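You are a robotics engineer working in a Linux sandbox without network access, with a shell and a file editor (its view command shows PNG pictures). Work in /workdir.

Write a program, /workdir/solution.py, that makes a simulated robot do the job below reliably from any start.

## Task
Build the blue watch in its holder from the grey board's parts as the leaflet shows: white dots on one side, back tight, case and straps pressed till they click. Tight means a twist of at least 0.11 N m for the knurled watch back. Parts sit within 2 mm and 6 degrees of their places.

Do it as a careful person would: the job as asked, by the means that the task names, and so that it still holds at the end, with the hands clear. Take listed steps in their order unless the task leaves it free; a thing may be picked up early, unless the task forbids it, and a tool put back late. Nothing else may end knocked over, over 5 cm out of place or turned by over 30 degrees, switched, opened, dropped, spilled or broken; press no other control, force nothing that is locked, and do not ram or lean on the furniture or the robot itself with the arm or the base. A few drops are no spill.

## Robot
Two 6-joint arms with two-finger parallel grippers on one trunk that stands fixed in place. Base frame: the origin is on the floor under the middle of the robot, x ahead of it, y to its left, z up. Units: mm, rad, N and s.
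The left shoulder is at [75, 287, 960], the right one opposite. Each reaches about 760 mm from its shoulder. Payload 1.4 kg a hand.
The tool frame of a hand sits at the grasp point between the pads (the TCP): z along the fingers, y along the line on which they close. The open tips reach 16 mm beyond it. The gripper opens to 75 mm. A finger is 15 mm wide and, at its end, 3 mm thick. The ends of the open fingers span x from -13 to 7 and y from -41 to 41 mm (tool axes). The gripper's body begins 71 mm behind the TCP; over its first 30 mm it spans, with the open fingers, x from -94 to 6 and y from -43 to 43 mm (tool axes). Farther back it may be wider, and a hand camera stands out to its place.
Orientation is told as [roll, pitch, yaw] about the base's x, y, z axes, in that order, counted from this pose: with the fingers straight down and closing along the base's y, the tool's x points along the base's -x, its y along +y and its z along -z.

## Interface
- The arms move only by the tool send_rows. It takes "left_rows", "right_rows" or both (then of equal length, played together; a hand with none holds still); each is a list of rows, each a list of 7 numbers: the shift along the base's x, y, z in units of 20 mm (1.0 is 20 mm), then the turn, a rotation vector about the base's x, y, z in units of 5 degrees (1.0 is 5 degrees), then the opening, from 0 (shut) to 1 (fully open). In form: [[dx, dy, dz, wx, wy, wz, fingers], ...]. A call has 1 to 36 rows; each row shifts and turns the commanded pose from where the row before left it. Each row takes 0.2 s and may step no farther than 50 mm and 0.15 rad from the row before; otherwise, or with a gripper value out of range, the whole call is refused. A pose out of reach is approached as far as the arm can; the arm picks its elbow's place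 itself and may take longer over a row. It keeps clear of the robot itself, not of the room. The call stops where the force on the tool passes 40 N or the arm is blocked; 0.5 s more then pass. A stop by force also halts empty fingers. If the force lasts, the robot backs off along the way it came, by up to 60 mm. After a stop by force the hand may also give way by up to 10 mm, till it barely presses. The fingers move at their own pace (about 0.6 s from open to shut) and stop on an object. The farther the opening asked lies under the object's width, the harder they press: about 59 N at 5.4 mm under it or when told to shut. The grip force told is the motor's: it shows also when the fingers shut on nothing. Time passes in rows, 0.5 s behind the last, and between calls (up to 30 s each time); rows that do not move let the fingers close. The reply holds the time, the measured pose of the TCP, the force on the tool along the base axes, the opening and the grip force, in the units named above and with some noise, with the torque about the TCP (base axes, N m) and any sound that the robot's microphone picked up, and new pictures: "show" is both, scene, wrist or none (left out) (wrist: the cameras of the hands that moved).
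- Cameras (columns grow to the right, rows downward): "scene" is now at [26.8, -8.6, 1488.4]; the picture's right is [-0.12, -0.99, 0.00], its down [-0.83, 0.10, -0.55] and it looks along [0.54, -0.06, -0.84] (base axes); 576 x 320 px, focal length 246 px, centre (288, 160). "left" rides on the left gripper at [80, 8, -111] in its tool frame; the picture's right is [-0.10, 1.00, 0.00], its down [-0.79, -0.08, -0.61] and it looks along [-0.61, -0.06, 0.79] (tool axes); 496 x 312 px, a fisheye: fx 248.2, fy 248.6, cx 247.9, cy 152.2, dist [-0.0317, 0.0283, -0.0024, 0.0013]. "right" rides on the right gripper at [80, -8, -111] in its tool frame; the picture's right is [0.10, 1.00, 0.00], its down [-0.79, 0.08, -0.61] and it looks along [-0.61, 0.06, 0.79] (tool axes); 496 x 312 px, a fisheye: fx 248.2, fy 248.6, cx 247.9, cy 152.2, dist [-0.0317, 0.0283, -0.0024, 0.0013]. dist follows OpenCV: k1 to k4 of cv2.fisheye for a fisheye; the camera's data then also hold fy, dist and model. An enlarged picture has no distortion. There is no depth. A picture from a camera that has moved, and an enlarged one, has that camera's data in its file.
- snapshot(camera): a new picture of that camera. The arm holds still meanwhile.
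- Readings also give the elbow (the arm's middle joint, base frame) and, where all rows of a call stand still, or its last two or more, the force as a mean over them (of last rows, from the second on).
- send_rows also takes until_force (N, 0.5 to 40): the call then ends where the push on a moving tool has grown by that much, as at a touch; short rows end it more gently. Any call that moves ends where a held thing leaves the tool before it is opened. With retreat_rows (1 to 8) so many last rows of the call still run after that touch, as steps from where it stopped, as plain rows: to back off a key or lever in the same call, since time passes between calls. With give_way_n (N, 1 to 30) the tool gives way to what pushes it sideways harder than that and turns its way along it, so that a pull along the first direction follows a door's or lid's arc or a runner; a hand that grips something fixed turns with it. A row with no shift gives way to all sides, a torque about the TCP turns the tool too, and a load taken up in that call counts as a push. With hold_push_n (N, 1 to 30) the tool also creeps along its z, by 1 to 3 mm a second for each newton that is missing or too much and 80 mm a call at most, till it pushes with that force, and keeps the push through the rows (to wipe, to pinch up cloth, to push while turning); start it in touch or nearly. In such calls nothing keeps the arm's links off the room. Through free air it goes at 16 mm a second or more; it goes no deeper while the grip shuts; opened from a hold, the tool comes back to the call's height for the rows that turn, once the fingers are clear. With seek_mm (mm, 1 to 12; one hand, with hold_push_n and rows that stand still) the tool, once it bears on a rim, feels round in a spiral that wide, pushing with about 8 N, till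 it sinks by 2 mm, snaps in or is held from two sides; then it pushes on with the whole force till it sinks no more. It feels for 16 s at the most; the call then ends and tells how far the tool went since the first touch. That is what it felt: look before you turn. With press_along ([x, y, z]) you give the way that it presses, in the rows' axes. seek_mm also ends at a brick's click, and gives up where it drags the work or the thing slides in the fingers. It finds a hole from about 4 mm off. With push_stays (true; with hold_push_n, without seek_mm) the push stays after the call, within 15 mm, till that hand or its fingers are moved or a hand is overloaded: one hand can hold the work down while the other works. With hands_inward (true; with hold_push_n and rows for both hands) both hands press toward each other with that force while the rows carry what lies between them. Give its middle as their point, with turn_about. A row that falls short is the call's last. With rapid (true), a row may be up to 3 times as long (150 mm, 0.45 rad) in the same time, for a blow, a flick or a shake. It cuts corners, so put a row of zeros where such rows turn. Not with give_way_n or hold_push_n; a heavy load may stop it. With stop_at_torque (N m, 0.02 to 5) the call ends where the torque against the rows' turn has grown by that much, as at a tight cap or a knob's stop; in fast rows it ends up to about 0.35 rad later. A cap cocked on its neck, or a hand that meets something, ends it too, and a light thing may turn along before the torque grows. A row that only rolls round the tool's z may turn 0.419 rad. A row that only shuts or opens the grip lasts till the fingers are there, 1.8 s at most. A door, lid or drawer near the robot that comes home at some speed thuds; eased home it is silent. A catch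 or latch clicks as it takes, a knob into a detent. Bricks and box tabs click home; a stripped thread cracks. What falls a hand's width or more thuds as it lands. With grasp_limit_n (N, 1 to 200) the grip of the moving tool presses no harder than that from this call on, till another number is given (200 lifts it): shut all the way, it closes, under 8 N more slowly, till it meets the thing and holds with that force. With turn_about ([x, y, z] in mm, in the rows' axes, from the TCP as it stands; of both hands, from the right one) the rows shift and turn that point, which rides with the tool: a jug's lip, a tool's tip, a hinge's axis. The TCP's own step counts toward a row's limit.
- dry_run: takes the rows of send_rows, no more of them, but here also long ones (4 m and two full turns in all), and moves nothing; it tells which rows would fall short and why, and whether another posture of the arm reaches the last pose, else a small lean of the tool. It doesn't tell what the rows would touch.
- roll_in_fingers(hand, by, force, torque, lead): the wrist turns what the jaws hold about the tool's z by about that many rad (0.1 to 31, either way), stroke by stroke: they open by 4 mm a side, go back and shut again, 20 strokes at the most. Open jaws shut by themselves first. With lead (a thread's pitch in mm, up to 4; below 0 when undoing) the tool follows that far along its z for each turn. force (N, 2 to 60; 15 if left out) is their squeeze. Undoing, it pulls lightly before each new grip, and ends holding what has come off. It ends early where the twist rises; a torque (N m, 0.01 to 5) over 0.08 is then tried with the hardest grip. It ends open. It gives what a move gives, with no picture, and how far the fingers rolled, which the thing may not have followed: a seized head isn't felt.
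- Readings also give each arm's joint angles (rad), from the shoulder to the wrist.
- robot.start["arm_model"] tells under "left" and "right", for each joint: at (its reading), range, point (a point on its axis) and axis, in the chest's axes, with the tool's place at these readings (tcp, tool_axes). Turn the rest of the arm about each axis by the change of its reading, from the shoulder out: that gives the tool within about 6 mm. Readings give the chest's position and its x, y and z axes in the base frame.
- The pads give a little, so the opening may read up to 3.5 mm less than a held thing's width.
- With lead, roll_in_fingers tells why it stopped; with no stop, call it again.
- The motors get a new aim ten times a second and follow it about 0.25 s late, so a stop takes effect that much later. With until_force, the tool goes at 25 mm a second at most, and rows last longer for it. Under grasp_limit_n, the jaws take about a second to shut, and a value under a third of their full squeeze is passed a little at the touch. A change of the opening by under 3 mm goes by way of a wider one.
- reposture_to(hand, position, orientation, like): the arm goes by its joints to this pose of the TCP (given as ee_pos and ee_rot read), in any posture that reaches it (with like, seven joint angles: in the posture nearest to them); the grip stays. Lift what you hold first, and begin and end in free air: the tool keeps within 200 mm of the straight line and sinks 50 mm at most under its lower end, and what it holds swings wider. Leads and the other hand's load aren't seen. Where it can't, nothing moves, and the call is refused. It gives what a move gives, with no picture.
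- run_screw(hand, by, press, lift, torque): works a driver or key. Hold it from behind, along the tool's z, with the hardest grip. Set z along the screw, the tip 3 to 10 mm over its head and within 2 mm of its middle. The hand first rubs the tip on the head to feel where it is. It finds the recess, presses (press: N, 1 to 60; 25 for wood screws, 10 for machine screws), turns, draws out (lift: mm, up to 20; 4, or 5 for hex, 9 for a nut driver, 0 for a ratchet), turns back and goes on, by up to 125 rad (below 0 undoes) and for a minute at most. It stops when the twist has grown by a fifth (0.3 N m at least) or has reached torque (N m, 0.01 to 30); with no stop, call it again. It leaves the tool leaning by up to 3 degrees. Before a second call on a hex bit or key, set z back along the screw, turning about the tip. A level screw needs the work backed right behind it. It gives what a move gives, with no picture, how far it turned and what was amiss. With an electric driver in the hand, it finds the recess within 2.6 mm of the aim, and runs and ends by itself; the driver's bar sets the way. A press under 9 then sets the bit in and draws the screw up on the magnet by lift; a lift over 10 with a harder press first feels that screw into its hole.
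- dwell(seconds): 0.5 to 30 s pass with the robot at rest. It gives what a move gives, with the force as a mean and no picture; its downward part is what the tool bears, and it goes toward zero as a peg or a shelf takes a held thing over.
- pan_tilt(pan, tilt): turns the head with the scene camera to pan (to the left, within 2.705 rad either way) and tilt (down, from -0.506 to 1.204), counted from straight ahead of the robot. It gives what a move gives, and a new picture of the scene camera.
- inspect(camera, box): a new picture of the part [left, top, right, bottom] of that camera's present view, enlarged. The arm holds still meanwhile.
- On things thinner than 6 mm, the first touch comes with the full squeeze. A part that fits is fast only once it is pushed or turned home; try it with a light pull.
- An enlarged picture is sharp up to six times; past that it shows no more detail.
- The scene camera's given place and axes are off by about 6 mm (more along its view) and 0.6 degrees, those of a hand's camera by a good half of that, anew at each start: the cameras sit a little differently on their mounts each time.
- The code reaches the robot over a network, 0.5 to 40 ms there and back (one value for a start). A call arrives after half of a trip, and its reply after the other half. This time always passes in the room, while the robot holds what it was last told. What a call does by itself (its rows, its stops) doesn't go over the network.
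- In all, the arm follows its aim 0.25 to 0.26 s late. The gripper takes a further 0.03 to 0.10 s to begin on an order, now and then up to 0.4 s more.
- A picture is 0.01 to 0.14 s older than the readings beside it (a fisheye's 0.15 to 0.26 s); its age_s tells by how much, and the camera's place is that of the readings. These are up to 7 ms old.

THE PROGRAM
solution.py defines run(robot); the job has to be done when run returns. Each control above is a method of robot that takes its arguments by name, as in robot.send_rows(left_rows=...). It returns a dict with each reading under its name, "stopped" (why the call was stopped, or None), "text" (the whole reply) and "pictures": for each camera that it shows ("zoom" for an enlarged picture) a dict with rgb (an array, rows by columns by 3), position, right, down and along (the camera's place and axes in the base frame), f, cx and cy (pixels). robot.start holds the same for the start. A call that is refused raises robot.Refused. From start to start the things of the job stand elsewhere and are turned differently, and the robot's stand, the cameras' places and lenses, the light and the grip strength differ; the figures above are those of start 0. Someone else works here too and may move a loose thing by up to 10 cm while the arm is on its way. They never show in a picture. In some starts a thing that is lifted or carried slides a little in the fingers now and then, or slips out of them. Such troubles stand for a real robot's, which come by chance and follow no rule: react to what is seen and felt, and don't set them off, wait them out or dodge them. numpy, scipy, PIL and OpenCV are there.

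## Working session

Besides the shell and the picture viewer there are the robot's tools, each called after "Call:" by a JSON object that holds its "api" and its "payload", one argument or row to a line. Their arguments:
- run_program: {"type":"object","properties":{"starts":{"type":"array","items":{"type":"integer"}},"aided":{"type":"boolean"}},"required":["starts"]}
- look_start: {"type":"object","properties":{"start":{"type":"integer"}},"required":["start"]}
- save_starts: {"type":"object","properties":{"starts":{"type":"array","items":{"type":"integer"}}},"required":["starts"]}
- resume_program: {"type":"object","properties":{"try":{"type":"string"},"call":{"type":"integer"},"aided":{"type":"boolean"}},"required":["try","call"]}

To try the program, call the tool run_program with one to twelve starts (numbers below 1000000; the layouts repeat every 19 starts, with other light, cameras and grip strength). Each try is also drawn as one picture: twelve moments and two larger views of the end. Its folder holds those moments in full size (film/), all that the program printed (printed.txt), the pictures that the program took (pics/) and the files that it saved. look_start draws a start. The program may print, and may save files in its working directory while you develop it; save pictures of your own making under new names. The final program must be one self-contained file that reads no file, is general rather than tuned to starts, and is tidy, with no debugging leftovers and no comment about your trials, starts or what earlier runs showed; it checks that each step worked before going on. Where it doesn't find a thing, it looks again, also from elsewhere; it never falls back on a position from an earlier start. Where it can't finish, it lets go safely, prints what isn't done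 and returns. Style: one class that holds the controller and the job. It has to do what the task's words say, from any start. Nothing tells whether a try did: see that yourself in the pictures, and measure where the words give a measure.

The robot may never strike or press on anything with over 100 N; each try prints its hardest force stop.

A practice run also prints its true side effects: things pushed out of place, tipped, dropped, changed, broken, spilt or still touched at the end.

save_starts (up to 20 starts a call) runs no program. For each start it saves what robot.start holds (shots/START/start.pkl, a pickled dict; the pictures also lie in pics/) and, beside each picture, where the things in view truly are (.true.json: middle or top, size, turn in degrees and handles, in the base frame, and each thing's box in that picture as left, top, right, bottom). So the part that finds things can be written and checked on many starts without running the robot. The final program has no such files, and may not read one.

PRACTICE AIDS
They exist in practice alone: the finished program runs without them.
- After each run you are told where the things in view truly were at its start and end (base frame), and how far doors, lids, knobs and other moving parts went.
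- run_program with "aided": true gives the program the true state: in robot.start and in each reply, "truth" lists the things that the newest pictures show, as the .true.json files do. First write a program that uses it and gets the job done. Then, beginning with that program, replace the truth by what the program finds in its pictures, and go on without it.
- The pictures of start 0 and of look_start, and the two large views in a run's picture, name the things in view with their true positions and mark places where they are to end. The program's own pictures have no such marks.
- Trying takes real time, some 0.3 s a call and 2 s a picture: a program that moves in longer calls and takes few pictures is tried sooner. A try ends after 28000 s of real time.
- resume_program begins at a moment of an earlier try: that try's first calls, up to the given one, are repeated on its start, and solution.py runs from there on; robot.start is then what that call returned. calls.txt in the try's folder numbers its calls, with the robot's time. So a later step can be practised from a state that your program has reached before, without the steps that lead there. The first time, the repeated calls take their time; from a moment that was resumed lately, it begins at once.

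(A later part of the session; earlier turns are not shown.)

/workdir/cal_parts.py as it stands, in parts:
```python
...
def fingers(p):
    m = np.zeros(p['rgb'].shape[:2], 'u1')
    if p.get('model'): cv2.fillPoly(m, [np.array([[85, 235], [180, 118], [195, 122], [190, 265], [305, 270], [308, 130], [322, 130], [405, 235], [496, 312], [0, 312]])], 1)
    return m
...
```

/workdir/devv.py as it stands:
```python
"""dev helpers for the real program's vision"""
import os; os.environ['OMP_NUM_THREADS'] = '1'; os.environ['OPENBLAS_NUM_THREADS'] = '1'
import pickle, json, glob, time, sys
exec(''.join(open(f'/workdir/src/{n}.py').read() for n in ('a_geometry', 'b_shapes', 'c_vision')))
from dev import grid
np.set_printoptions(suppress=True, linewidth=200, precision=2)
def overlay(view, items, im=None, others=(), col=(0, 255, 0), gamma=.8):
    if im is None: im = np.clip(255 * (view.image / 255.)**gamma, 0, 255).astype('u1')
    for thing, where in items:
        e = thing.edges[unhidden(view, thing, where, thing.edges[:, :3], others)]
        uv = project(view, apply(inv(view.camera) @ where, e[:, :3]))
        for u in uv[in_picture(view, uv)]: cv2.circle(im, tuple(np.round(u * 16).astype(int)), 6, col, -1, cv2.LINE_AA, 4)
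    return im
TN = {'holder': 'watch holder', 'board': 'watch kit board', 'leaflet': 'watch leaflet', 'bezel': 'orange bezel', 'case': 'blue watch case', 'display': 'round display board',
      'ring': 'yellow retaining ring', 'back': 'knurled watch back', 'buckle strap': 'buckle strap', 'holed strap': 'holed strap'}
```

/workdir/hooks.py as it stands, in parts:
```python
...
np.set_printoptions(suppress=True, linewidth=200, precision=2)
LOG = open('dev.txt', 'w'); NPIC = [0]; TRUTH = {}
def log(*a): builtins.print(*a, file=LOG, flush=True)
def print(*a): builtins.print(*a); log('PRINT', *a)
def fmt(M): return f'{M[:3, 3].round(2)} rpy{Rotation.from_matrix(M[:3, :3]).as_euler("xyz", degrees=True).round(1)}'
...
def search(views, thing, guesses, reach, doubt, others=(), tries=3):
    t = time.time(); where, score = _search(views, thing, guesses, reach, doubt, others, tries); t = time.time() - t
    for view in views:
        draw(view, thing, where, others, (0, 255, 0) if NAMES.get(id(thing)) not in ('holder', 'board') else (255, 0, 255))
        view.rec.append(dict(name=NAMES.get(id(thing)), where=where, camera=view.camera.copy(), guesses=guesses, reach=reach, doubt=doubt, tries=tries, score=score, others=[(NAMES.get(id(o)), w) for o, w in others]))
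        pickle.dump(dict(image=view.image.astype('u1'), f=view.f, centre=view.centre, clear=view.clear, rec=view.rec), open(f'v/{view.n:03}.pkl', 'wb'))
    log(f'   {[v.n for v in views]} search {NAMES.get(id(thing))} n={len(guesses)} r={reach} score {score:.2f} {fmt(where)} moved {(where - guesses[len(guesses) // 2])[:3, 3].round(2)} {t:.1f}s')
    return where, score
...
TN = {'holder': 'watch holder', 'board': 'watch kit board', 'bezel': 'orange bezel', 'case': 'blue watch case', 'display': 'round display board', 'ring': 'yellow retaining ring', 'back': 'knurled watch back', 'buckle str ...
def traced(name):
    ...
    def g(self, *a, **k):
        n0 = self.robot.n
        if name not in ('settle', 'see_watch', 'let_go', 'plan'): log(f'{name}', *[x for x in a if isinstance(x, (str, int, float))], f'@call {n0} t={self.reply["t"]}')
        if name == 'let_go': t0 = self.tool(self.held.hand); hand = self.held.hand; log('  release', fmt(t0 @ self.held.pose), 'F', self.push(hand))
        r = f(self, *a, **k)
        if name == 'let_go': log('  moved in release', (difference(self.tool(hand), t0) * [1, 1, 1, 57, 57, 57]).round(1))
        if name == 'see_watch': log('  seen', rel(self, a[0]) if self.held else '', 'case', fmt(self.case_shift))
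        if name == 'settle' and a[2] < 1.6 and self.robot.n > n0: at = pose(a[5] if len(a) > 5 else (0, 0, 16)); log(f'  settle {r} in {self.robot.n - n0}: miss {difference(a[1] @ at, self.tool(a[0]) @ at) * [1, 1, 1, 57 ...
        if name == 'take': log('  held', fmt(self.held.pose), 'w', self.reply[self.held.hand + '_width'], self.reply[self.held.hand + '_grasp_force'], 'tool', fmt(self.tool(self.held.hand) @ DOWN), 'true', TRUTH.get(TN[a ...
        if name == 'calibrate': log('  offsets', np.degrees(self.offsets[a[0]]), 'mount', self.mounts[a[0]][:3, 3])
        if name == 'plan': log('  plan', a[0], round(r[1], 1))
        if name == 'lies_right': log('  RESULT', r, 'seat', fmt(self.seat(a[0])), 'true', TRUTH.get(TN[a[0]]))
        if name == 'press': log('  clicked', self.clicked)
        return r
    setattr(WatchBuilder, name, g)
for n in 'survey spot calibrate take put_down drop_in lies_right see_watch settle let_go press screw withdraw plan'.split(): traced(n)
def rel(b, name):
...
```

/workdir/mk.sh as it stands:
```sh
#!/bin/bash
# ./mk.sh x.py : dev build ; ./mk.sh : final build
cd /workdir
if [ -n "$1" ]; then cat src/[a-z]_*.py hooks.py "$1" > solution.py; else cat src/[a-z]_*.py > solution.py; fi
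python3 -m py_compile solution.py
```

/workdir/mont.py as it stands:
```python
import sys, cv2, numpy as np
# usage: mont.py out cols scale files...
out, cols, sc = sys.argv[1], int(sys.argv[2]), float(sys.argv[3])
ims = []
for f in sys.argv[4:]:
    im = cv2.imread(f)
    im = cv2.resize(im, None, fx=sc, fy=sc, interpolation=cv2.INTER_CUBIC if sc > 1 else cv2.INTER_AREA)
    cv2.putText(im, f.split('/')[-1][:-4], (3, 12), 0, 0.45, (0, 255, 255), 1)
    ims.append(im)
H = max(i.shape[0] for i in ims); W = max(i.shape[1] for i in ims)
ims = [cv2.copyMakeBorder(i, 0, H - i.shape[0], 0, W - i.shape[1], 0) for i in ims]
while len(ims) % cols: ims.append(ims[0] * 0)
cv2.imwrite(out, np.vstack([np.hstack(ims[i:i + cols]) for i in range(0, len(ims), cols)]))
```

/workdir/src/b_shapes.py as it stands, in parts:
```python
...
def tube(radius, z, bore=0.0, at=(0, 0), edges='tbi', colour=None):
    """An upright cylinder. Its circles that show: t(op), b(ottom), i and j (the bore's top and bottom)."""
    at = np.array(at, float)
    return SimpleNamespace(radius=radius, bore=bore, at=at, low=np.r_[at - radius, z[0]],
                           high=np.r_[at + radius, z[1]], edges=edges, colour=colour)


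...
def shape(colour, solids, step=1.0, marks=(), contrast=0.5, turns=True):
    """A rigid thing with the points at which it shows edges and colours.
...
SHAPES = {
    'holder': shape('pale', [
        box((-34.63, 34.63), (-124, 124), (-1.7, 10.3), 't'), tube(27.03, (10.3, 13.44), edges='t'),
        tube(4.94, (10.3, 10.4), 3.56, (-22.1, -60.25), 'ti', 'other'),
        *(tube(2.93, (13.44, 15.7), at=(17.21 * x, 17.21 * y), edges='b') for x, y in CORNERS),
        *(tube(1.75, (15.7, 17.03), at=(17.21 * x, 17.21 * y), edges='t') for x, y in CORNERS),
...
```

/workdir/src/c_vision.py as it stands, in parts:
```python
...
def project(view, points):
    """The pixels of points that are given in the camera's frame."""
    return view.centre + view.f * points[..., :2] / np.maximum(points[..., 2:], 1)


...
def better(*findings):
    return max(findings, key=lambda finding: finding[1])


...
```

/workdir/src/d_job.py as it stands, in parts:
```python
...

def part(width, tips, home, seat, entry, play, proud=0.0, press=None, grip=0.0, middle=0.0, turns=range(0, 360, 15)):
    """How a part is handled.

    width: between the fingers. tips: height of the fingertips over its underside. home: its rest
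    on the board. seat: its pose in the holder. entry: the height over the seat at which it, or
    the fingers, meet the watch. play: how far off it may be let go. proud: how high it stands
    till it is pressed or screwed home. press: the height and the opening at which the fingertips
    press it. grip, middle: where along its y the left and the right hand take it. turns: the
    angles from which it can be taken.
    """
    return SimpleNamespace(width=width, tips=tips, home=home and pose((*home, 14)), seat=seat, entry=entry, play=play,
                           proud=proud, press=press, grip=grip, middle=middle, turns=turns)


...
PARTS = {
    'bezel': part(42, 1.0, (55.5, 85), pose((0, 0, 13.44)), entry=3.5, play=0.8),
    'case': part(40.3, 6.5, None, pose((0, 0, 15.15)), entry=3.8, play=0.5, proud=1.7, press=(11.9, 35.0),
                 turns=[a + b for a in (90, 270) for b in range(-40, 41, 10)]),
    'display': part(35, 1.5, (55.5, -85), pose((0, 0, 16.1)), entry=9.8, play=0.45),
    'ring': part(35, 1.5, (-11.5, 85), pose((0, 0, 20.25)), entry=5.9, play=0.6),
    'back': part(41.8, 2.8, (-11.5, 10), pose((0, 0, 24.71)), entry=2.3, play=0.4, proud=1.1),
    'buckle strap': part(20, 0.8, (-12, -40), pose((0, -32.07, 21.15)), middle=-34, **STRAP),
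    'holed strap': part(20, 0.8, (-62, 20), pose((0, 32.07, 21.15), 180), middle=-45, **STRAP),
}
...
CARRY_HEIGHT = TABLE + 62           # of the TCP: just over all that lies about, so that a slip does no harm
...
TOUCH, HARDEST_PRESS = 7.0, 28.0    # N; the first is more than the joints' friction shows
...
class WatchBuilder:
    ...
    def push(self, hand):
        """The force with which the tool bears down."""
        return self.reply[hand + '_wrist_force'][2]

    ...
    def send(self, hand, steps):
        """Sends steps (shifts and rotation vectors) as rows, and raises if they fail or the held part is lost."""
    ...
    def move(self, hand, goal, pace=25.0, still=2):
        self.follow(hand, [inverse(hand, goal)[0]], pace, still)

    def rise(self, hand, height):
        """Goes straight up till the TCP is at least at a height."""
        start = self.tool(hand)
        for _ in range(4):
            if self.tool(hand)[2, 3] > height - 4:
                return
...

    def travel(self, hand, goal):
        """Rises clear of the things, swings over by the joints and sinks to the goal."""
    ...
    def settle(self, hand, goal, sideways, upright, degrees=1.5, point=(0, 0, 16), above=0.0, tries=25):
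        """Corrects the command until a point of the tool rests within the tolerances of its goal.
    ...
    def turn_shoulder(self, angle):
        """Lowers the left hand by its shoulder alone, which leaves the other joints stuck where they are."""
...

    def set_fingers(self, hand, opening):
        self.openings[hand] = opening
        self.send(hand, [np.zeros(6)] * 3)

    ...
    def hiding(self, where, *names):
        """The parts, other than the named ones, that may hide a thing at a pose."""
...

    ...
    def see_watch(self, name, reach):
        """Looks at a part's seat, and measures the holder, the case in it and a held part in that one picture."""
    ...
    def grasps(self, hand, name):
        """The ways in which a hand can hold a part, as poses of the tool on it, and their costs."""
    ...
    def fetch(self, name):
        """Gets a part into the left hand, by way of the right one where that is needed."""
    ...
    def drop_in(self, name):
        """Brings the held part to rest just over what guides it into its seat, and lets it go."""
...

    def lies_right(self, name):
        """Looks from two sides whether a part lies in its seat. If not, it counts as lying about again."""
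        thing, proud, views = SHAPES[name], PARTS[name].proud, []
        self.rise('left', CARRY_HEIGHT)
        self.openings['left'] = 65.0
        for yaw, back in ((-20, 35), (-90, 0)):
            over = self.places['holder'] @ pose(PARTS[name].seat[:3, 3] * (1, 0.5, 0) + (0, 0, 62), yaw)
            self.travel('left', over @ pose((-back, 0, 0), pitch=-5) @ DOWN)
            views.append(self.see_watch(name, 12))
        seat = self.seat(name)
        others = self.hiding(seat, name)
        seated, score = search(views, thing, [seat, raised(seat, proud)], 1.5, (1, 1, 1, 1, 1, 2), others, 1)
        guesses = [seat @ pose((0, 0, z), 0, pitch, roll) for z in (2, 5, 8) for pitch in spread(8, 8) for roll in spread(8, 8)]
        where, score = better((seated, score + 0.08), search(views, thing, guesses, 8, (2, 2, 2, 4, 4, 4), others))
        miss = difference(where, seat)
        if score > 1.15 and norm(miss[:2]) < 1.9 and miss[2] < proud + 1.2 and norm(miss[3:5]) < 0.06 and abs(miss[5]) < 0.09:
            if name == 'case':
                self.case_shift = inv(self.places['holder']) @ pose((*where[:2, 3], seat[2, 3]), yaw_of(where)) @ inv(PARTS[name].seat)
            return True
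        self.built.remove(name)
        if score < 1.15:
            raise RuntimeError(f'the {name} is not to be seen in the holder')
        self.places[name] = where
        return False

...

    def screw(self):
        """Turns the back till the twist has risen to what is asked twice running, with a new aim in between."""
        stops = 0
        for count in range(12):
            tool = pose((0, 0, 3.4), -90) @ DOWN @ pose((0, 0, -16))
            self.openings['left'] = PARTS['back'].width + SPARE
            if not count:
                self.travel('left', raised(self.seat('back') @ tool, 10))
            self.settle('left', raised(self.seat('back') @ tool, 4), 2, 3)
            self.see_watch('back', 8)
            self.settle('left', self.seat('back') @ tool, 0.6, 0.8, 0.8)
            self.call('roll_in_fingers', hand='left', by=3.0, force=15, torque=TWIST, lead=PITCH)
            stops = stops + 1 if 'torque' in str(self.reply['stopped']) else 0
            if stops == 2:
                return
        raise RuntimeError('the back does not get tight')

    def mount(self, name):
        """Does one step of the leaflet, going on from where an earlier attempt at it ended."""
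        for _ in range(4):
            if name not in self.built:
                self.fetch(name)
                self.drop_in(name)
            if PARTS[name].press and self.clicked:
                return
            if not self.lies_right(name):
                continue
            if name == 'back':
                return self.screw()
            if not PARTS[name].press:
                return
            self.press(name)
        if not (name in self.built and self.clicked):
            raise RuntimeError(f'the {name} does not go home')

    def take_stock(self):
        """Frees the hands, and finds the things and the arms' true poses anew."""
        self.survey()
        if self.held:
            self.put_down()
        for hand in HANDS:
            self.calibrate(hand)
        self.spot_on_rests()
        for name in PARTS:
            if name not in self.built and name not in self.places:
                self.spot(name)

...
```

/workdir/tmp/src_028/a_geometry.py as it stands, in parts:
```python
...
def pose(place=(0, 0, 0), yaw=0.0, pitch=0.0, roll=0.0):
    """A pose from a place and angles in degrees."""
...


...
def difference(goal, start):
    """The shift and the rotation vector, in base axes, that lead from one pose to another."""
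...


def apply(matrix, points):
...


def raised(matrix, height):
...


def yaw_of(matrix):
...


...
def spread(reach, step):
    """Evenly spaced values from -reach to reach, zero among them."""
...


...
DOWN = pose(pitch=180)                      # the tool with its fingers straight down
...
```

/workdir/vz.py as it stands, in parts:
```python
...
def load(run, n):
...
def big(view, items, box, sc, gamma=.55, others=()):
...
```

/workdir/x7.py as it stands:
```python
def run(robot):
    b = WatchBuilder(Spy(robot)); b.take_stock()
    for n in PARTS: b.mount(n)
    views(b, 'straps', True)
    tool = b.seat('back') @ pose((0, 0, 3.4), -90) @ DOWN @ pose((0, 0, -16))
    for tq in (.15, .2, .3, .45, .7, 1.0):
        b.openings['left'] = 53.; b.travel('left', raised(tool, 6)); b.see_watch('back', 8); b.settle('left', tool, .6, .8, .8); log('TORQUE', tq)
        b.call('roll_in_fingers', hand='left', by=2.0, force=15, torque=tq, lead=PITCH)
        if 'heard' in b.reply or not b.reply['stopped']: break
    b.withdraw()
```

```bash
cd /workdir && python3 mont.py /tmp/m.png 3 1.0 runs/029_start2/v/0{30,31,32,33,34,35}.jpg; ls runs/029_start2 runs/029_start2/film
```

```text
runs/029_start2:
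calls.txt
dev.txt
film
film.png
joints.txt
pics
printed.txt
solution.py
v

runs/029_start2/film:
00_0s.png
01_18s.png
02_46s.png
03_62s.png
04_84s.png
05_107s.png
06_142s.png
07_174s.png
08_218s.png
09_261s.png
10_327s.png
11_367s.png
```

View /tmp/m.png

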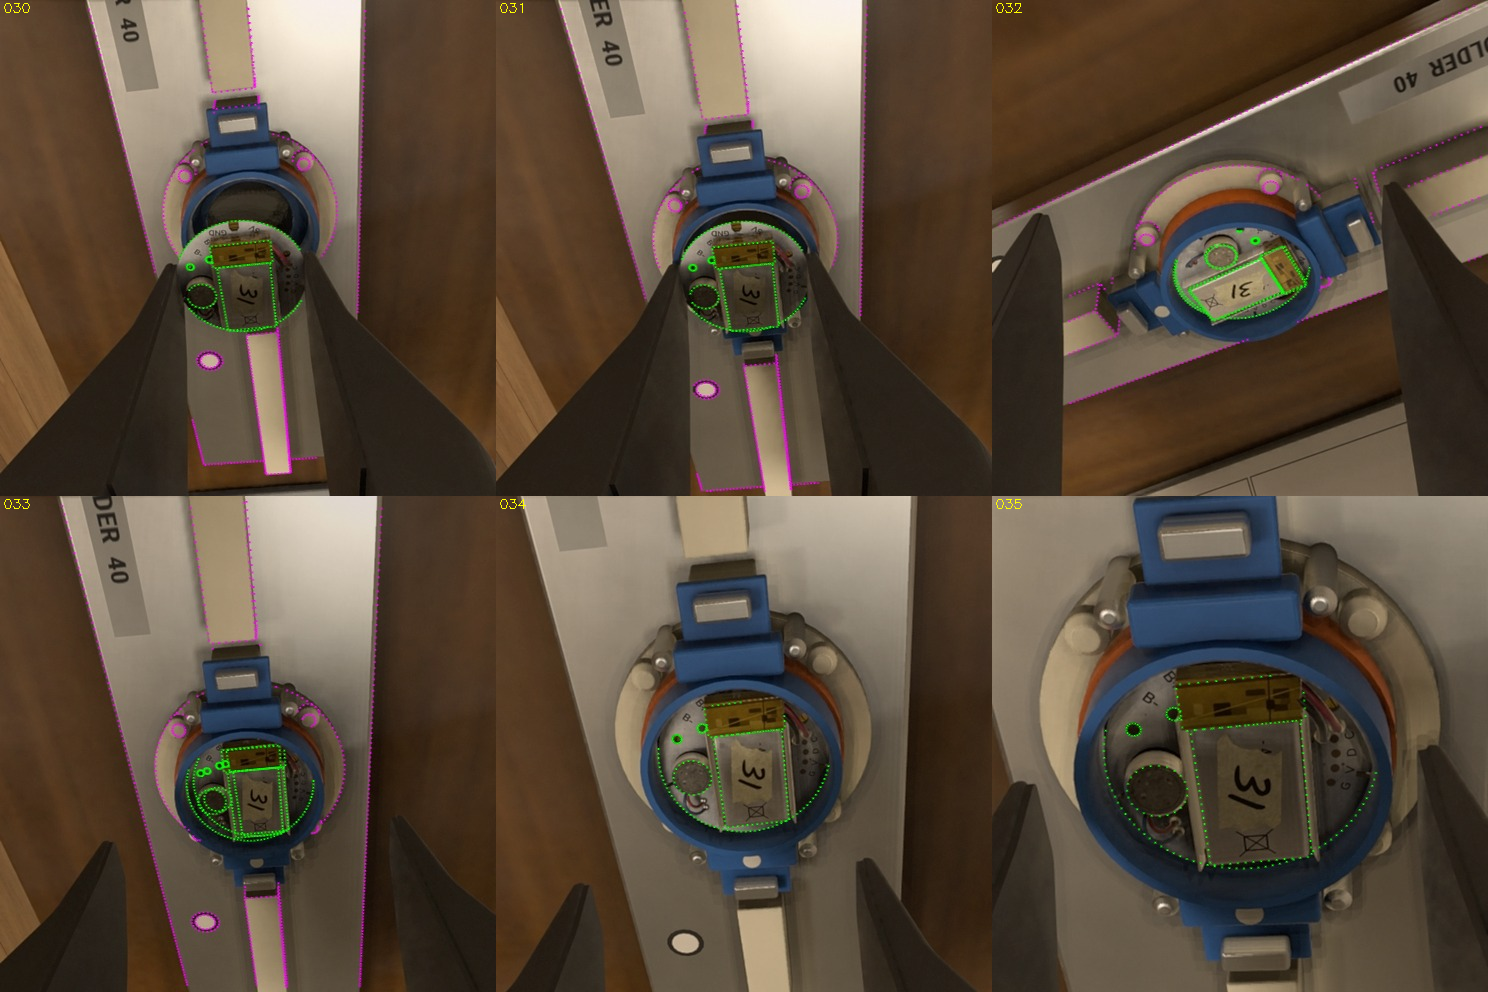

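```bash
cd /workdir && grep -E "search case" runs/029_start2/dev.txt | cut -c1-150; python3 - <<'E'
from vz import *
ims=[]
for n,box in ((17,(100,100,400,400)),(20,(100,100,400,400)),(24,(130,170,330,370)),(25,(130,170,330,370))):
    try:
        v,rec=load('029_start2',n)
        ims.append(cv2.resize(big(v,[],box,3,gamma=.45),(750,750),interpolation=cv2.INTER_CUBIC))
    except Exception as e: print(n,e)
cv2.imwrite('/tmp/m.png',np.vstack([np.hstack(ims[:2]),np.hstack(ims[2:])])[:,:,::-1])
E
```

```text
   [5] search case n=36 r=(155, 290) score 1.54 [ 474.61 -365.03  782.34] rpy[ -0.   -0.  -69.3] moved [  29.29 -241.97   -0.04] 2.1s
   [14] search case n=35 r=25 score 1.90 [ 482.25 -367.77  786.98] rpy[ -1.6  -0.1 -68.7] moved [ 6.13 -1.52  6.98] 1.9s
   [15] search case n=3 r=8 score 1.80 [ 483.04 -367.29  780.61] rpy[ -1.1  -0.4 -69.1] moved [0.79 0.48 0.61] 0.6s
   [16] search case n=1 r=2.5 score 1.70 [341.1   60.27 812.06] rpy[-1.2 -0.1 15.2] moved [-0.6   0.15  0.12] 0.1s
   [17] search case n=35 r=25 score 1.94 [334.91  58.06 782.29] rpy[ 0.5  0.5 15.8] moved [-6.37 -3.15  2.29] 1.7s
   [18] search case n=3 r=8 score 1.84 [334.01  56.85 779.32] rpy[ 0.3  0.3 15.8] moved [-0.9  -1.22 -0.68] 0.5s
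   [19] search case n=1 r=2.5 score 1.67 [406.99 156.86 816.4 ] rpy[ 0.2  0.2 -0.9] moved [-0.06 -0.35 -0.8 ] 0.1s
   [20] search case n=1 r=2.5 score 1.70 [410.3  158.74 801.48] rpy[ 0.2  0.3 -0.1] moved [-0.01 -0.    0.02] 0.1s
   [21, 22] search case n=2 r=1.5 score 1.84 [410.11 158.55 797.7 ] rpy[ 0.2 -0.2 -0.2] moved [ 0.24  0.02 -0.54] 0.3s
   [21, 22] search case n=27 r=8 score 1.84 [410.09 158.55 797.72] rpy[ 0.2 -0.  -0.2] moved [ 0.22  0.02 -3.82] 1.9s
```

View /tmp/m.png

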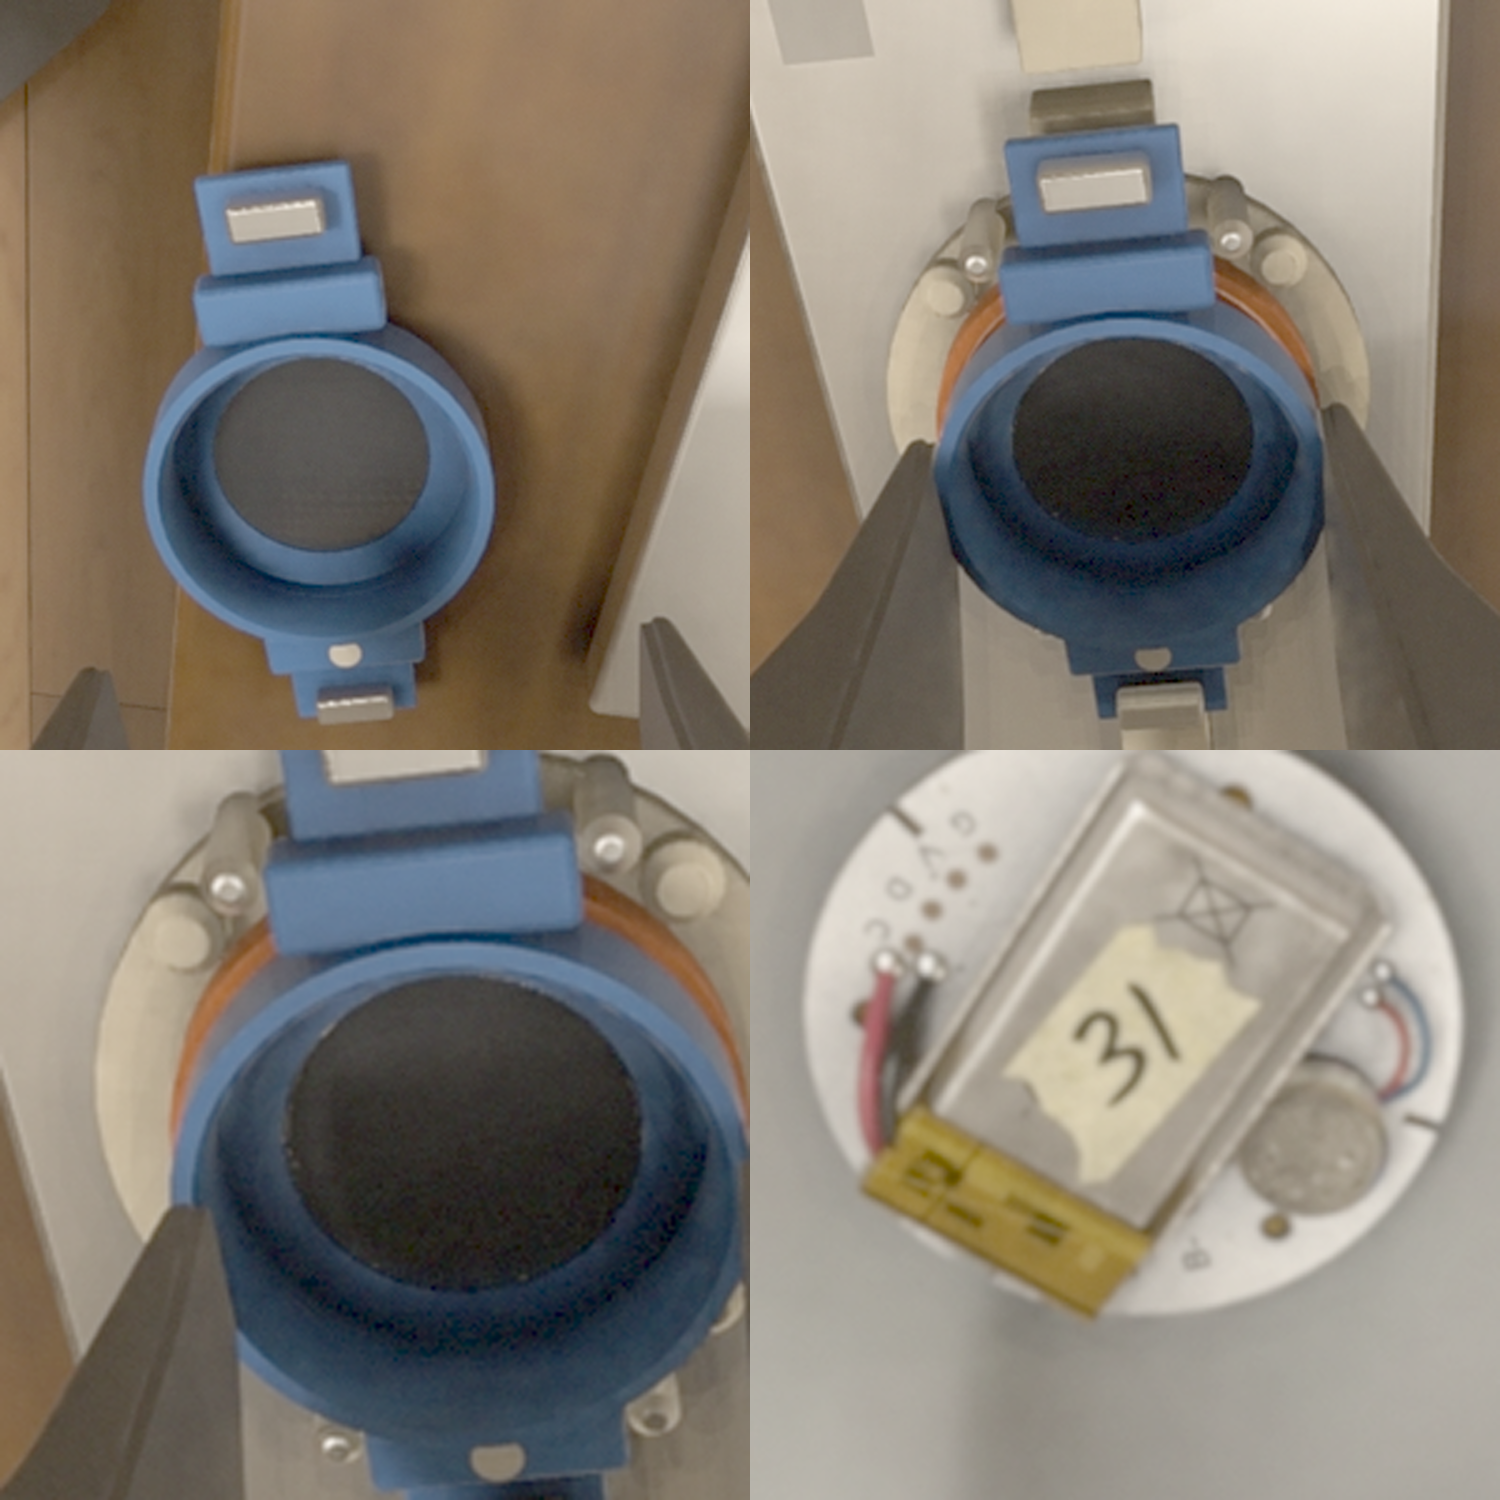

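```bash
cd /workdir && python3 - <<'E'
from vz import *
ims=[]
for n in (15,18):
    v,rec=load('029_start2',n)
    r=[r for r in rec if r['name']=='case'][-1]; w=v.camera@inv(r['camera'])@r['where']
    c=project(v,apply(inv(v.camera)@w,np.array([[0,0,6.]])))[0].astype(int)
    box=(c[0]-140,c[1]-140,c[0]+140,c[1]+140)
    t=shape('blue',[tube(17.8,(0,1.32),edges='t'),tube(18.57,(0,11.86),edges='t'),tube(18.57,(0,5.1),edges='t')],step=3)
    t.solids=[]
    a=big(v,[],box,2.7,gamma=.6); g=cv2.cvtColor(a,cv2.COLOR_RGB2GRAY); g=cv2.createCLAHE(6,(4,4)).apply(cv2.GaussianBlur(g,(0,0),2))
    ims.append(np.hstack([cv2.cvtColor(g,cv2.COLOR_GRAY2RGB),big(v,[(t,w)],box,2.7,gamma=.5)]))
cv2.imwrite('/tmp/m.png',np.vstack(ims)[:,:,::-1])
E
```

```text
(no output)
```

View /tmp/m.png

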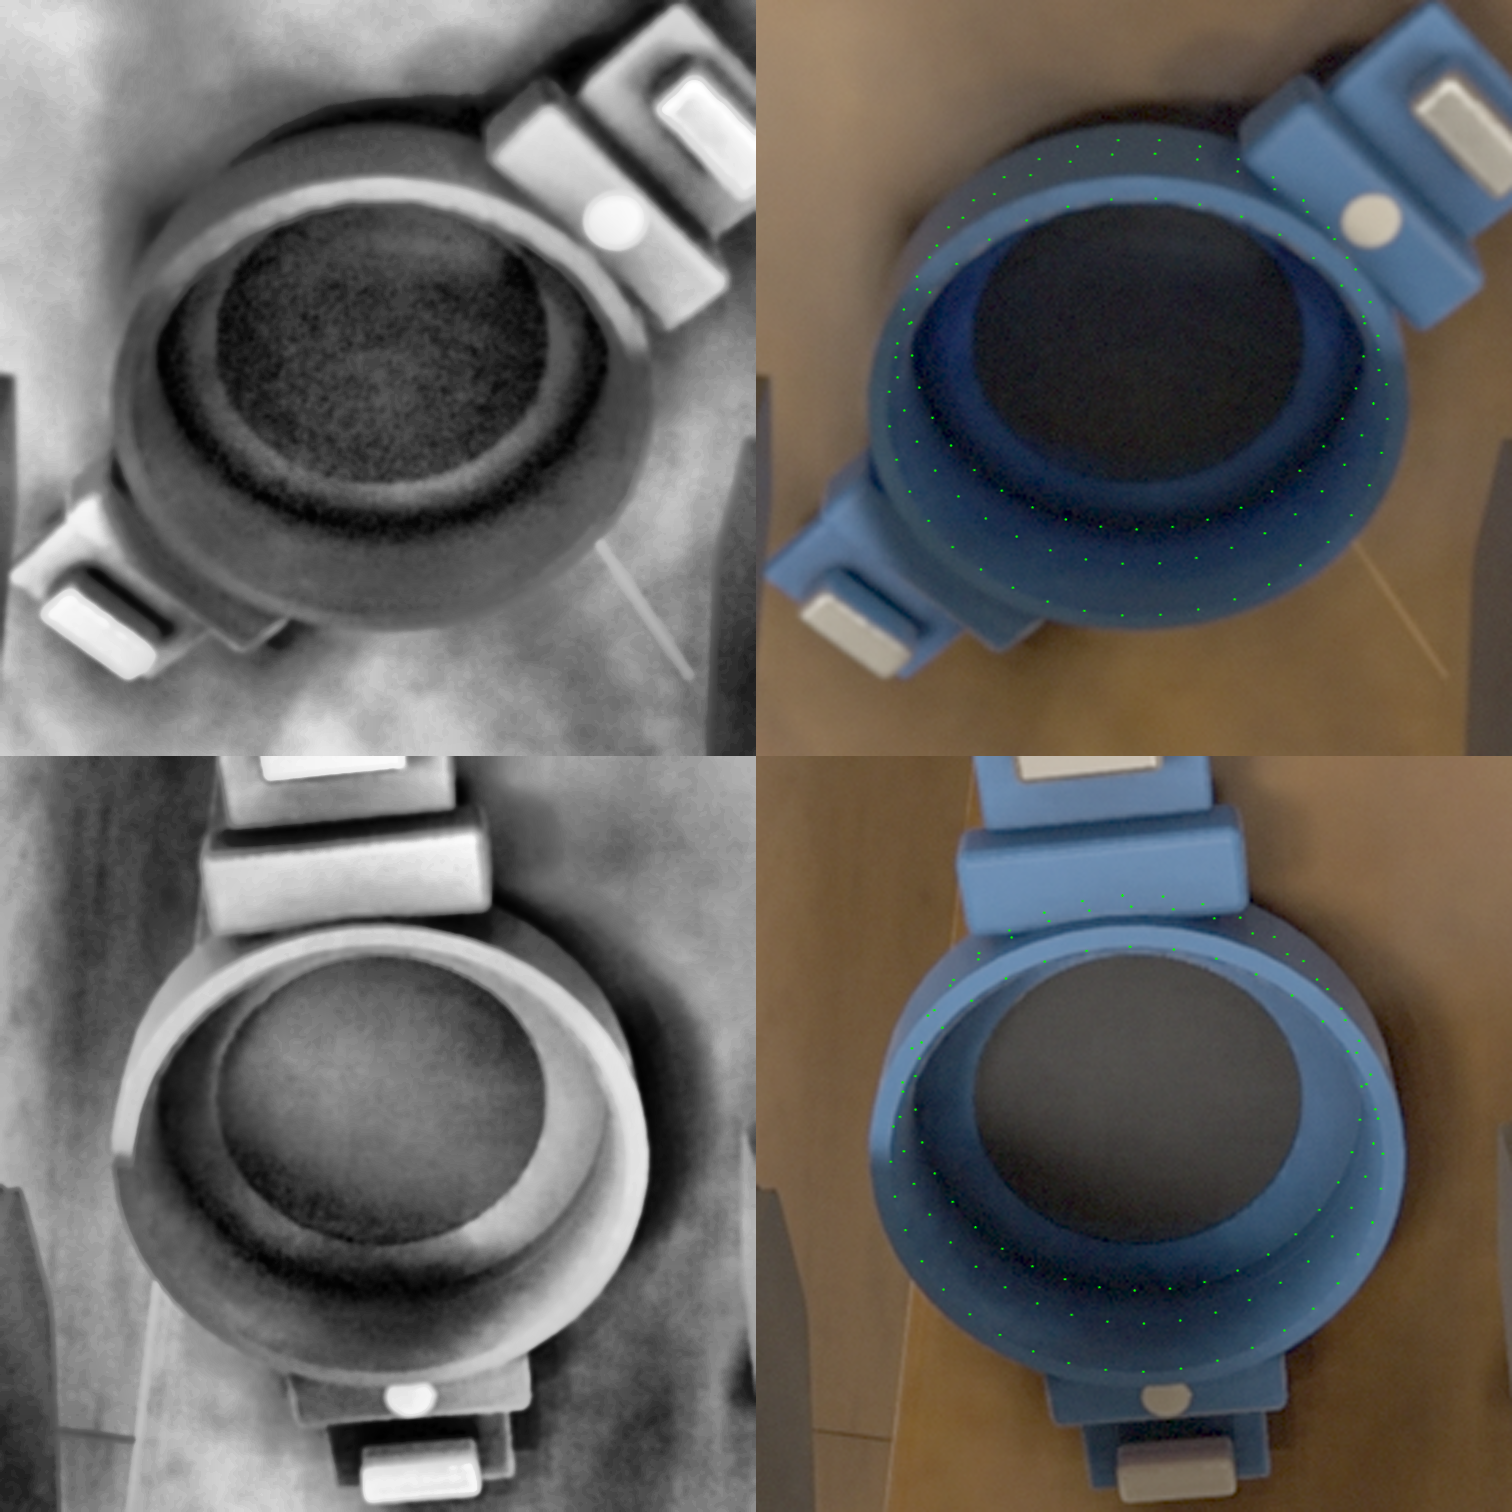

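```bash
cd /workdir && python3 - <<'E'
s=open('src/d_job.py').read()
def rep(a,b):
    global s
    assert s.count(a)==1,(s.count(a),a)
    s=s.replace(a,b)
rep('''def part(width, tips, home, seat, entry, play, proud=0.0, press=None, grip=0.0, middle=0.0, turns=range(0, 360, 15)):
    """How a part is handled.

    width: between the fingers.''','''def part(kind, width, tips, home, seat, entry, play, proud=0.0, press=None, grip=0.0, middle=0.0, turns=range(0, 360, 15)):
    """How a part is handled.

    kind: whether it 'lies' in the open, is 'sunk' in the case, 'clicks' or 'screws' home.
    width: between the fingers.''')
rep('''    return SimpleNamespace(width=width, tips=tips, home=home and pose((*home, 14)), seat=seat, entry=entry, play=play,
                           proud=proud, press=press, grip=grip, middle=middle, turns=turns)''','''    return SimpleNamespace(kind=kind, width=width, tips=tips, home=home and pose((*home, 14)), seat=seat, entry=entry,
                           play=play, proud=proud, press=press, grip=grip, middle=middle, turns=turns)''')
rep("part(42,","part('lies', 42,")
rep("part(40.3,","part('clicks', 40.3,")
rep("part(35, 1.5, (55.5, -85), pose((0, 0, 16.1)), entry=9.8, play=0.45)","part('sunk', 35, 1.5, (55.5, -85), pose((0, 0, 16.1)), entry=9.8, play=0.45, press=(7.9, 0.0))")
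rep("part(35, 1.5, (-11.5, 85), pose((0, 0, 20.25)), entry=5.9, play=0.6)","part('sunk', 35, 1.5, (-11.5, 85), pose((0, 0, 20.25)), entry=5.9, play=0.6, press=(4.2, 28.5))")
rep("part(41.8,","part('screws', 41.8,")
rep("part(20, 0.8, (-12","part('clicks', 20, 0.8, (-12")
rep("part(20, 0.8, (-62","part('clicks', 20, 0.8, (-62")
a=s.index("    def lies_right(");b=s.index("    def screw(")
s=s[:a]+'''    def examine(self, name):
        """Looks from two sides at a part that was put in, and tells its pose and whether that is its seat."""
        thing, proud, views = SHAPES[name], PARTS[name].proud, []
        self.rise('left', CARRY_HEIGHT)
        self.openings['left'] = 65.0
        for yaw, back in ((-20, 35), (-90, 0)):
            over = self.places['holder'] @ pose(PARTS[name].seat[:3, 3] * (1, 0.5, 0) + (0, 0, 62), yaw)
            self.travel('left', over @ pose((-back, 0, 0), pitch=-5) @ DOWN)
            views.append(self.see_watch(name, 12))
        seat = self.seat(name)
        others = self.hiding(seat, name)
        seated, score = search(views, thing, [seat, raised(seat, proud)], 1.5, (1, 1, 1, 1, 1, 2), others, 1)
        guesses = [seat @ pose((0, 0, z), 0, pitch, roll) for z in (2, 5, 8) for pitch in spread(8, 8) for roll in spread(8, 8)]
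        where, score = better((seated, score + 0.03), search(views, thing, guesses, 8, (2, 2, 2, 4, 4, 4), others))
        if score < 1.15:
            self.built.remove(name)
            raise RuntimeError(f'the {name} is not to be seen in the holder')
        miss = difference(where, seat)
        right = norm(miss[:2]) < 1.9 and miss[2] < proud + 1.2 and norm(miss[3:5]) < 0.06 and abs(miss[5]) < 0.09
        if right and name == 'case':
            self.case_shift = inv(self.places['holder']) @ pose((*where[:2, 3], seat[2, 3]), yaw_of(where)) @ inv(PARTS[name].seat)
        return where, right

    def press(self, name, height, force):
        """Presses with the fingertips on a part that stands so high over its seat, up to a force or a click."""
        top, self.openings['left'] = PARTS[name].press
        tools, cost = self.grasps('left', name)
        tool = raised(tools[cost.argmin()], top + height - PARTS[name].tips)
        self.travel('left', raised(self.seat(name) @ tool, 9))
        for _ in range(2):
            self.see_watch(name, 8)
            self.settle('left', self.seat(name) @ tool, 0.6, 2, above=4)
        for _ in range(28):
            if self.clicked or self.push('left') > force:
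                break
            self.turn_shoulder(0.008)

    def nudge(self, name, where):
        """Frees a part that is stuck askew in the case: presses it lightly and rubs it toward its low side."""
        downhill = where[:2, 2]
        self.press(name, where[2, 3] - self.seat(name)[2, 3] + 10 * norm(downhill), TOUCH)
        self.move('left', pose((*7 * downhill / norm(downhill), 0)) @ self.tool('left'), pace=2)

'''+s[b:]
a=s.index("    def mount(");b=s.index("    def take_stock(")
s=s[:a]+'''    def mount(self, name):
        """Does one step of the leaflet, going on from where an earlier attempt at it ended."""
        kind = PARTS[name].kind
        for _ in range(6):
            if name not in self.built:
                self.fetch(name)
                self.drop_in(name)
            if kind == 'clicks' and self.clicked:
                return
            where, right = self.examine(name)
            if right and kind == 'clicks':
                self.press(name, PARTS[name].proud, HARDEST_PRESS)
                self.ease_off()
            elif right:
                return self.screw() if kind == 'screws' else None
            elif kind == 'sunk' and norm((where - self.seat(name))[:2, 3]) < 6:
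                self.nudge(name, where)
                self.ease_off()
            else:
                self.built.remove(name)
                self.places[name] = where
        raise RuntimeError(f'the {name} does not go home')

'''+s[b:]
rep('''    def set_fingers(self''','''    def ease_off(self):
        """Takes a press back by the shoulder alone, till the left hand has come clear."""
        height = self.tool('left')[2, 3]
        for _ in range(12):
            if self.tool('left')[2, 3] > height + 3:
                break
            self.turn_shoulder(-0.025)

    def set_fingers(self''')
open('src/d_job.py','w').write(s)
s=open('hooks.py').read()
rep("if name == 'lies_right': log('  RESULT', r, 'seat', fmt(self.seat(a[0])), 'true', TRUTH.get(TN[a[0]]))","if name == 'examine': log('  RESULT', r[1], (difference(r[0], self.seat(a[0])) * [1, 1, 1, 57, 57, 57]).round(1), 'true', TRUTH.get(TN[a[0]]))")
rep("drop_in lies_right see_watch","drop_in examine nudge see_watch")
rep("if name == 'press': log('  clicked', self.clicked)","""if name in ('press', 'nudge'):
            if DEEP: self.send('left', [np.zeros(6)] * 2); self.see_watch(a[0], 8)
            log('  clicked', self.clicked, 'F', self.reply['left_wrist_force'], 'tip', fmt(inv(self.seat(a[0])) @ self.tool('left') @ pose((.6, 0, 16)) @ DOWN))""")
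rep("TRUTH = {}","TRUTH = {}; DEEP = True")
open('hooks.py','w').write(s)
E
./mk.sh x7.py
```

```text
(no output)
```

Call:
{"api": "run_program", "payload": {
  "starts": [2],
  "aided": true
}}

```text
start 2: the program crashed; ended at 1151 s after 777 calls; force stops 0; side effects: wa long is still touched; picture: runs/030_start2/film.png
truly, at the start (base frame, mm): orange bezel middle [510.0, -40.0, 797.0], turned -90.0 degrees; round display board middle [510.0, -210.0, 798.0], turned -90.0 degrees; yellow retaining ring middle [443.0, -40.0, 797.0], turned -90.0 degrees; blue watch case middle [477.0, -375.0, 786.0], turned -160.0 degrees; knurled watch back middle [443.0, -115.0, 798.0], turned -90.0 degrees; buckle strap middle [443.0, -199.0, 797.0], turned -90.0 degrees; holed strap middle [393.0, -152.0, 797.0], turned 90.0 degrees; watch holder middle [410.0, 160.0, 793.0], turned -90.0 degrees; watch kit board middle [455.0, -125.0, 787.0], turned -90.0 degrees; watch leaflet middle [596.0, 244.0, 913.0], turned -87.0 degrees
truly, at the end (base frame, mm): orange bezel middle [410.0, 158.0, 798.0], turned -136.0 degrees; round display board middle [410.0, 159.0, 802.0], turned -93.0 degrees; yellow retaining ring middle [410.0, 158.0, 804.0], turned -29.0 degrees; blue watch case middle [410.0, 158.0, 803.0], turned -91.0 degrees; knurled watch back middle [410.0, 158.0, 810.0], turned 43.0 degrees; buckle strap middle [410.0, 92.0, 806.0], turned -90.0 degrees; holed strap middle [410.0, 236.0, 807.0], turned -90.0 degrees; watch holder middle [410.0, 160.0, 793.0], turned -90.0 degrees; watch leaflet middle [596.0, 244.0, 913.0], turned -87.0 degrees; watch kit board middle [455.0, -125.0, 787.0], turned -90.0 degrees; antistatic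 brush middle [669.0, -75.0, 786.0], turned 0.0 degrees; circuit board middle [640.0, -150.0, 790.0], turned -90.0 degrees; open watch head middle [640.0, -150.0, 789.0], turned -90.0 degrees; bottom gift box middle [834.0, 60.0, 807.0], turned -94.0 degrees
truly, parts that move: test jig power switch slides from 0 (shut) to 12 (open) mm: 0 at the start, 0 to 0 on the way, 0 at the end; bottom gift box lid turns from 0 (shut) to 150 (open) degrees: -0 at the start, -0 to -0 on the way, -0 at the end; press ram slides from 0 (shut) to 42 (open) mm: 0 at the start, 0 to 0 on the way, 0 at the end
Traceback (most recent call last):
  File "solution.py", line 1245, in run
    for n in PARTS: b.mount(n)
                    ~~~~~~~^^^
  File "solution.py", line 1104, in mount
    self.drop_in(name)
    ~~~~~~~~~~~~^^^^^^
  File "solution.py", line 1209, in g
    r = f(self, *a, **k)
  File "solution.py", line 1036, in drop_in
    raise RuntimeError(f'the {name} does not come to rest over its seat')
RuntimeError: the holed strap does not come to rest over its seat
```

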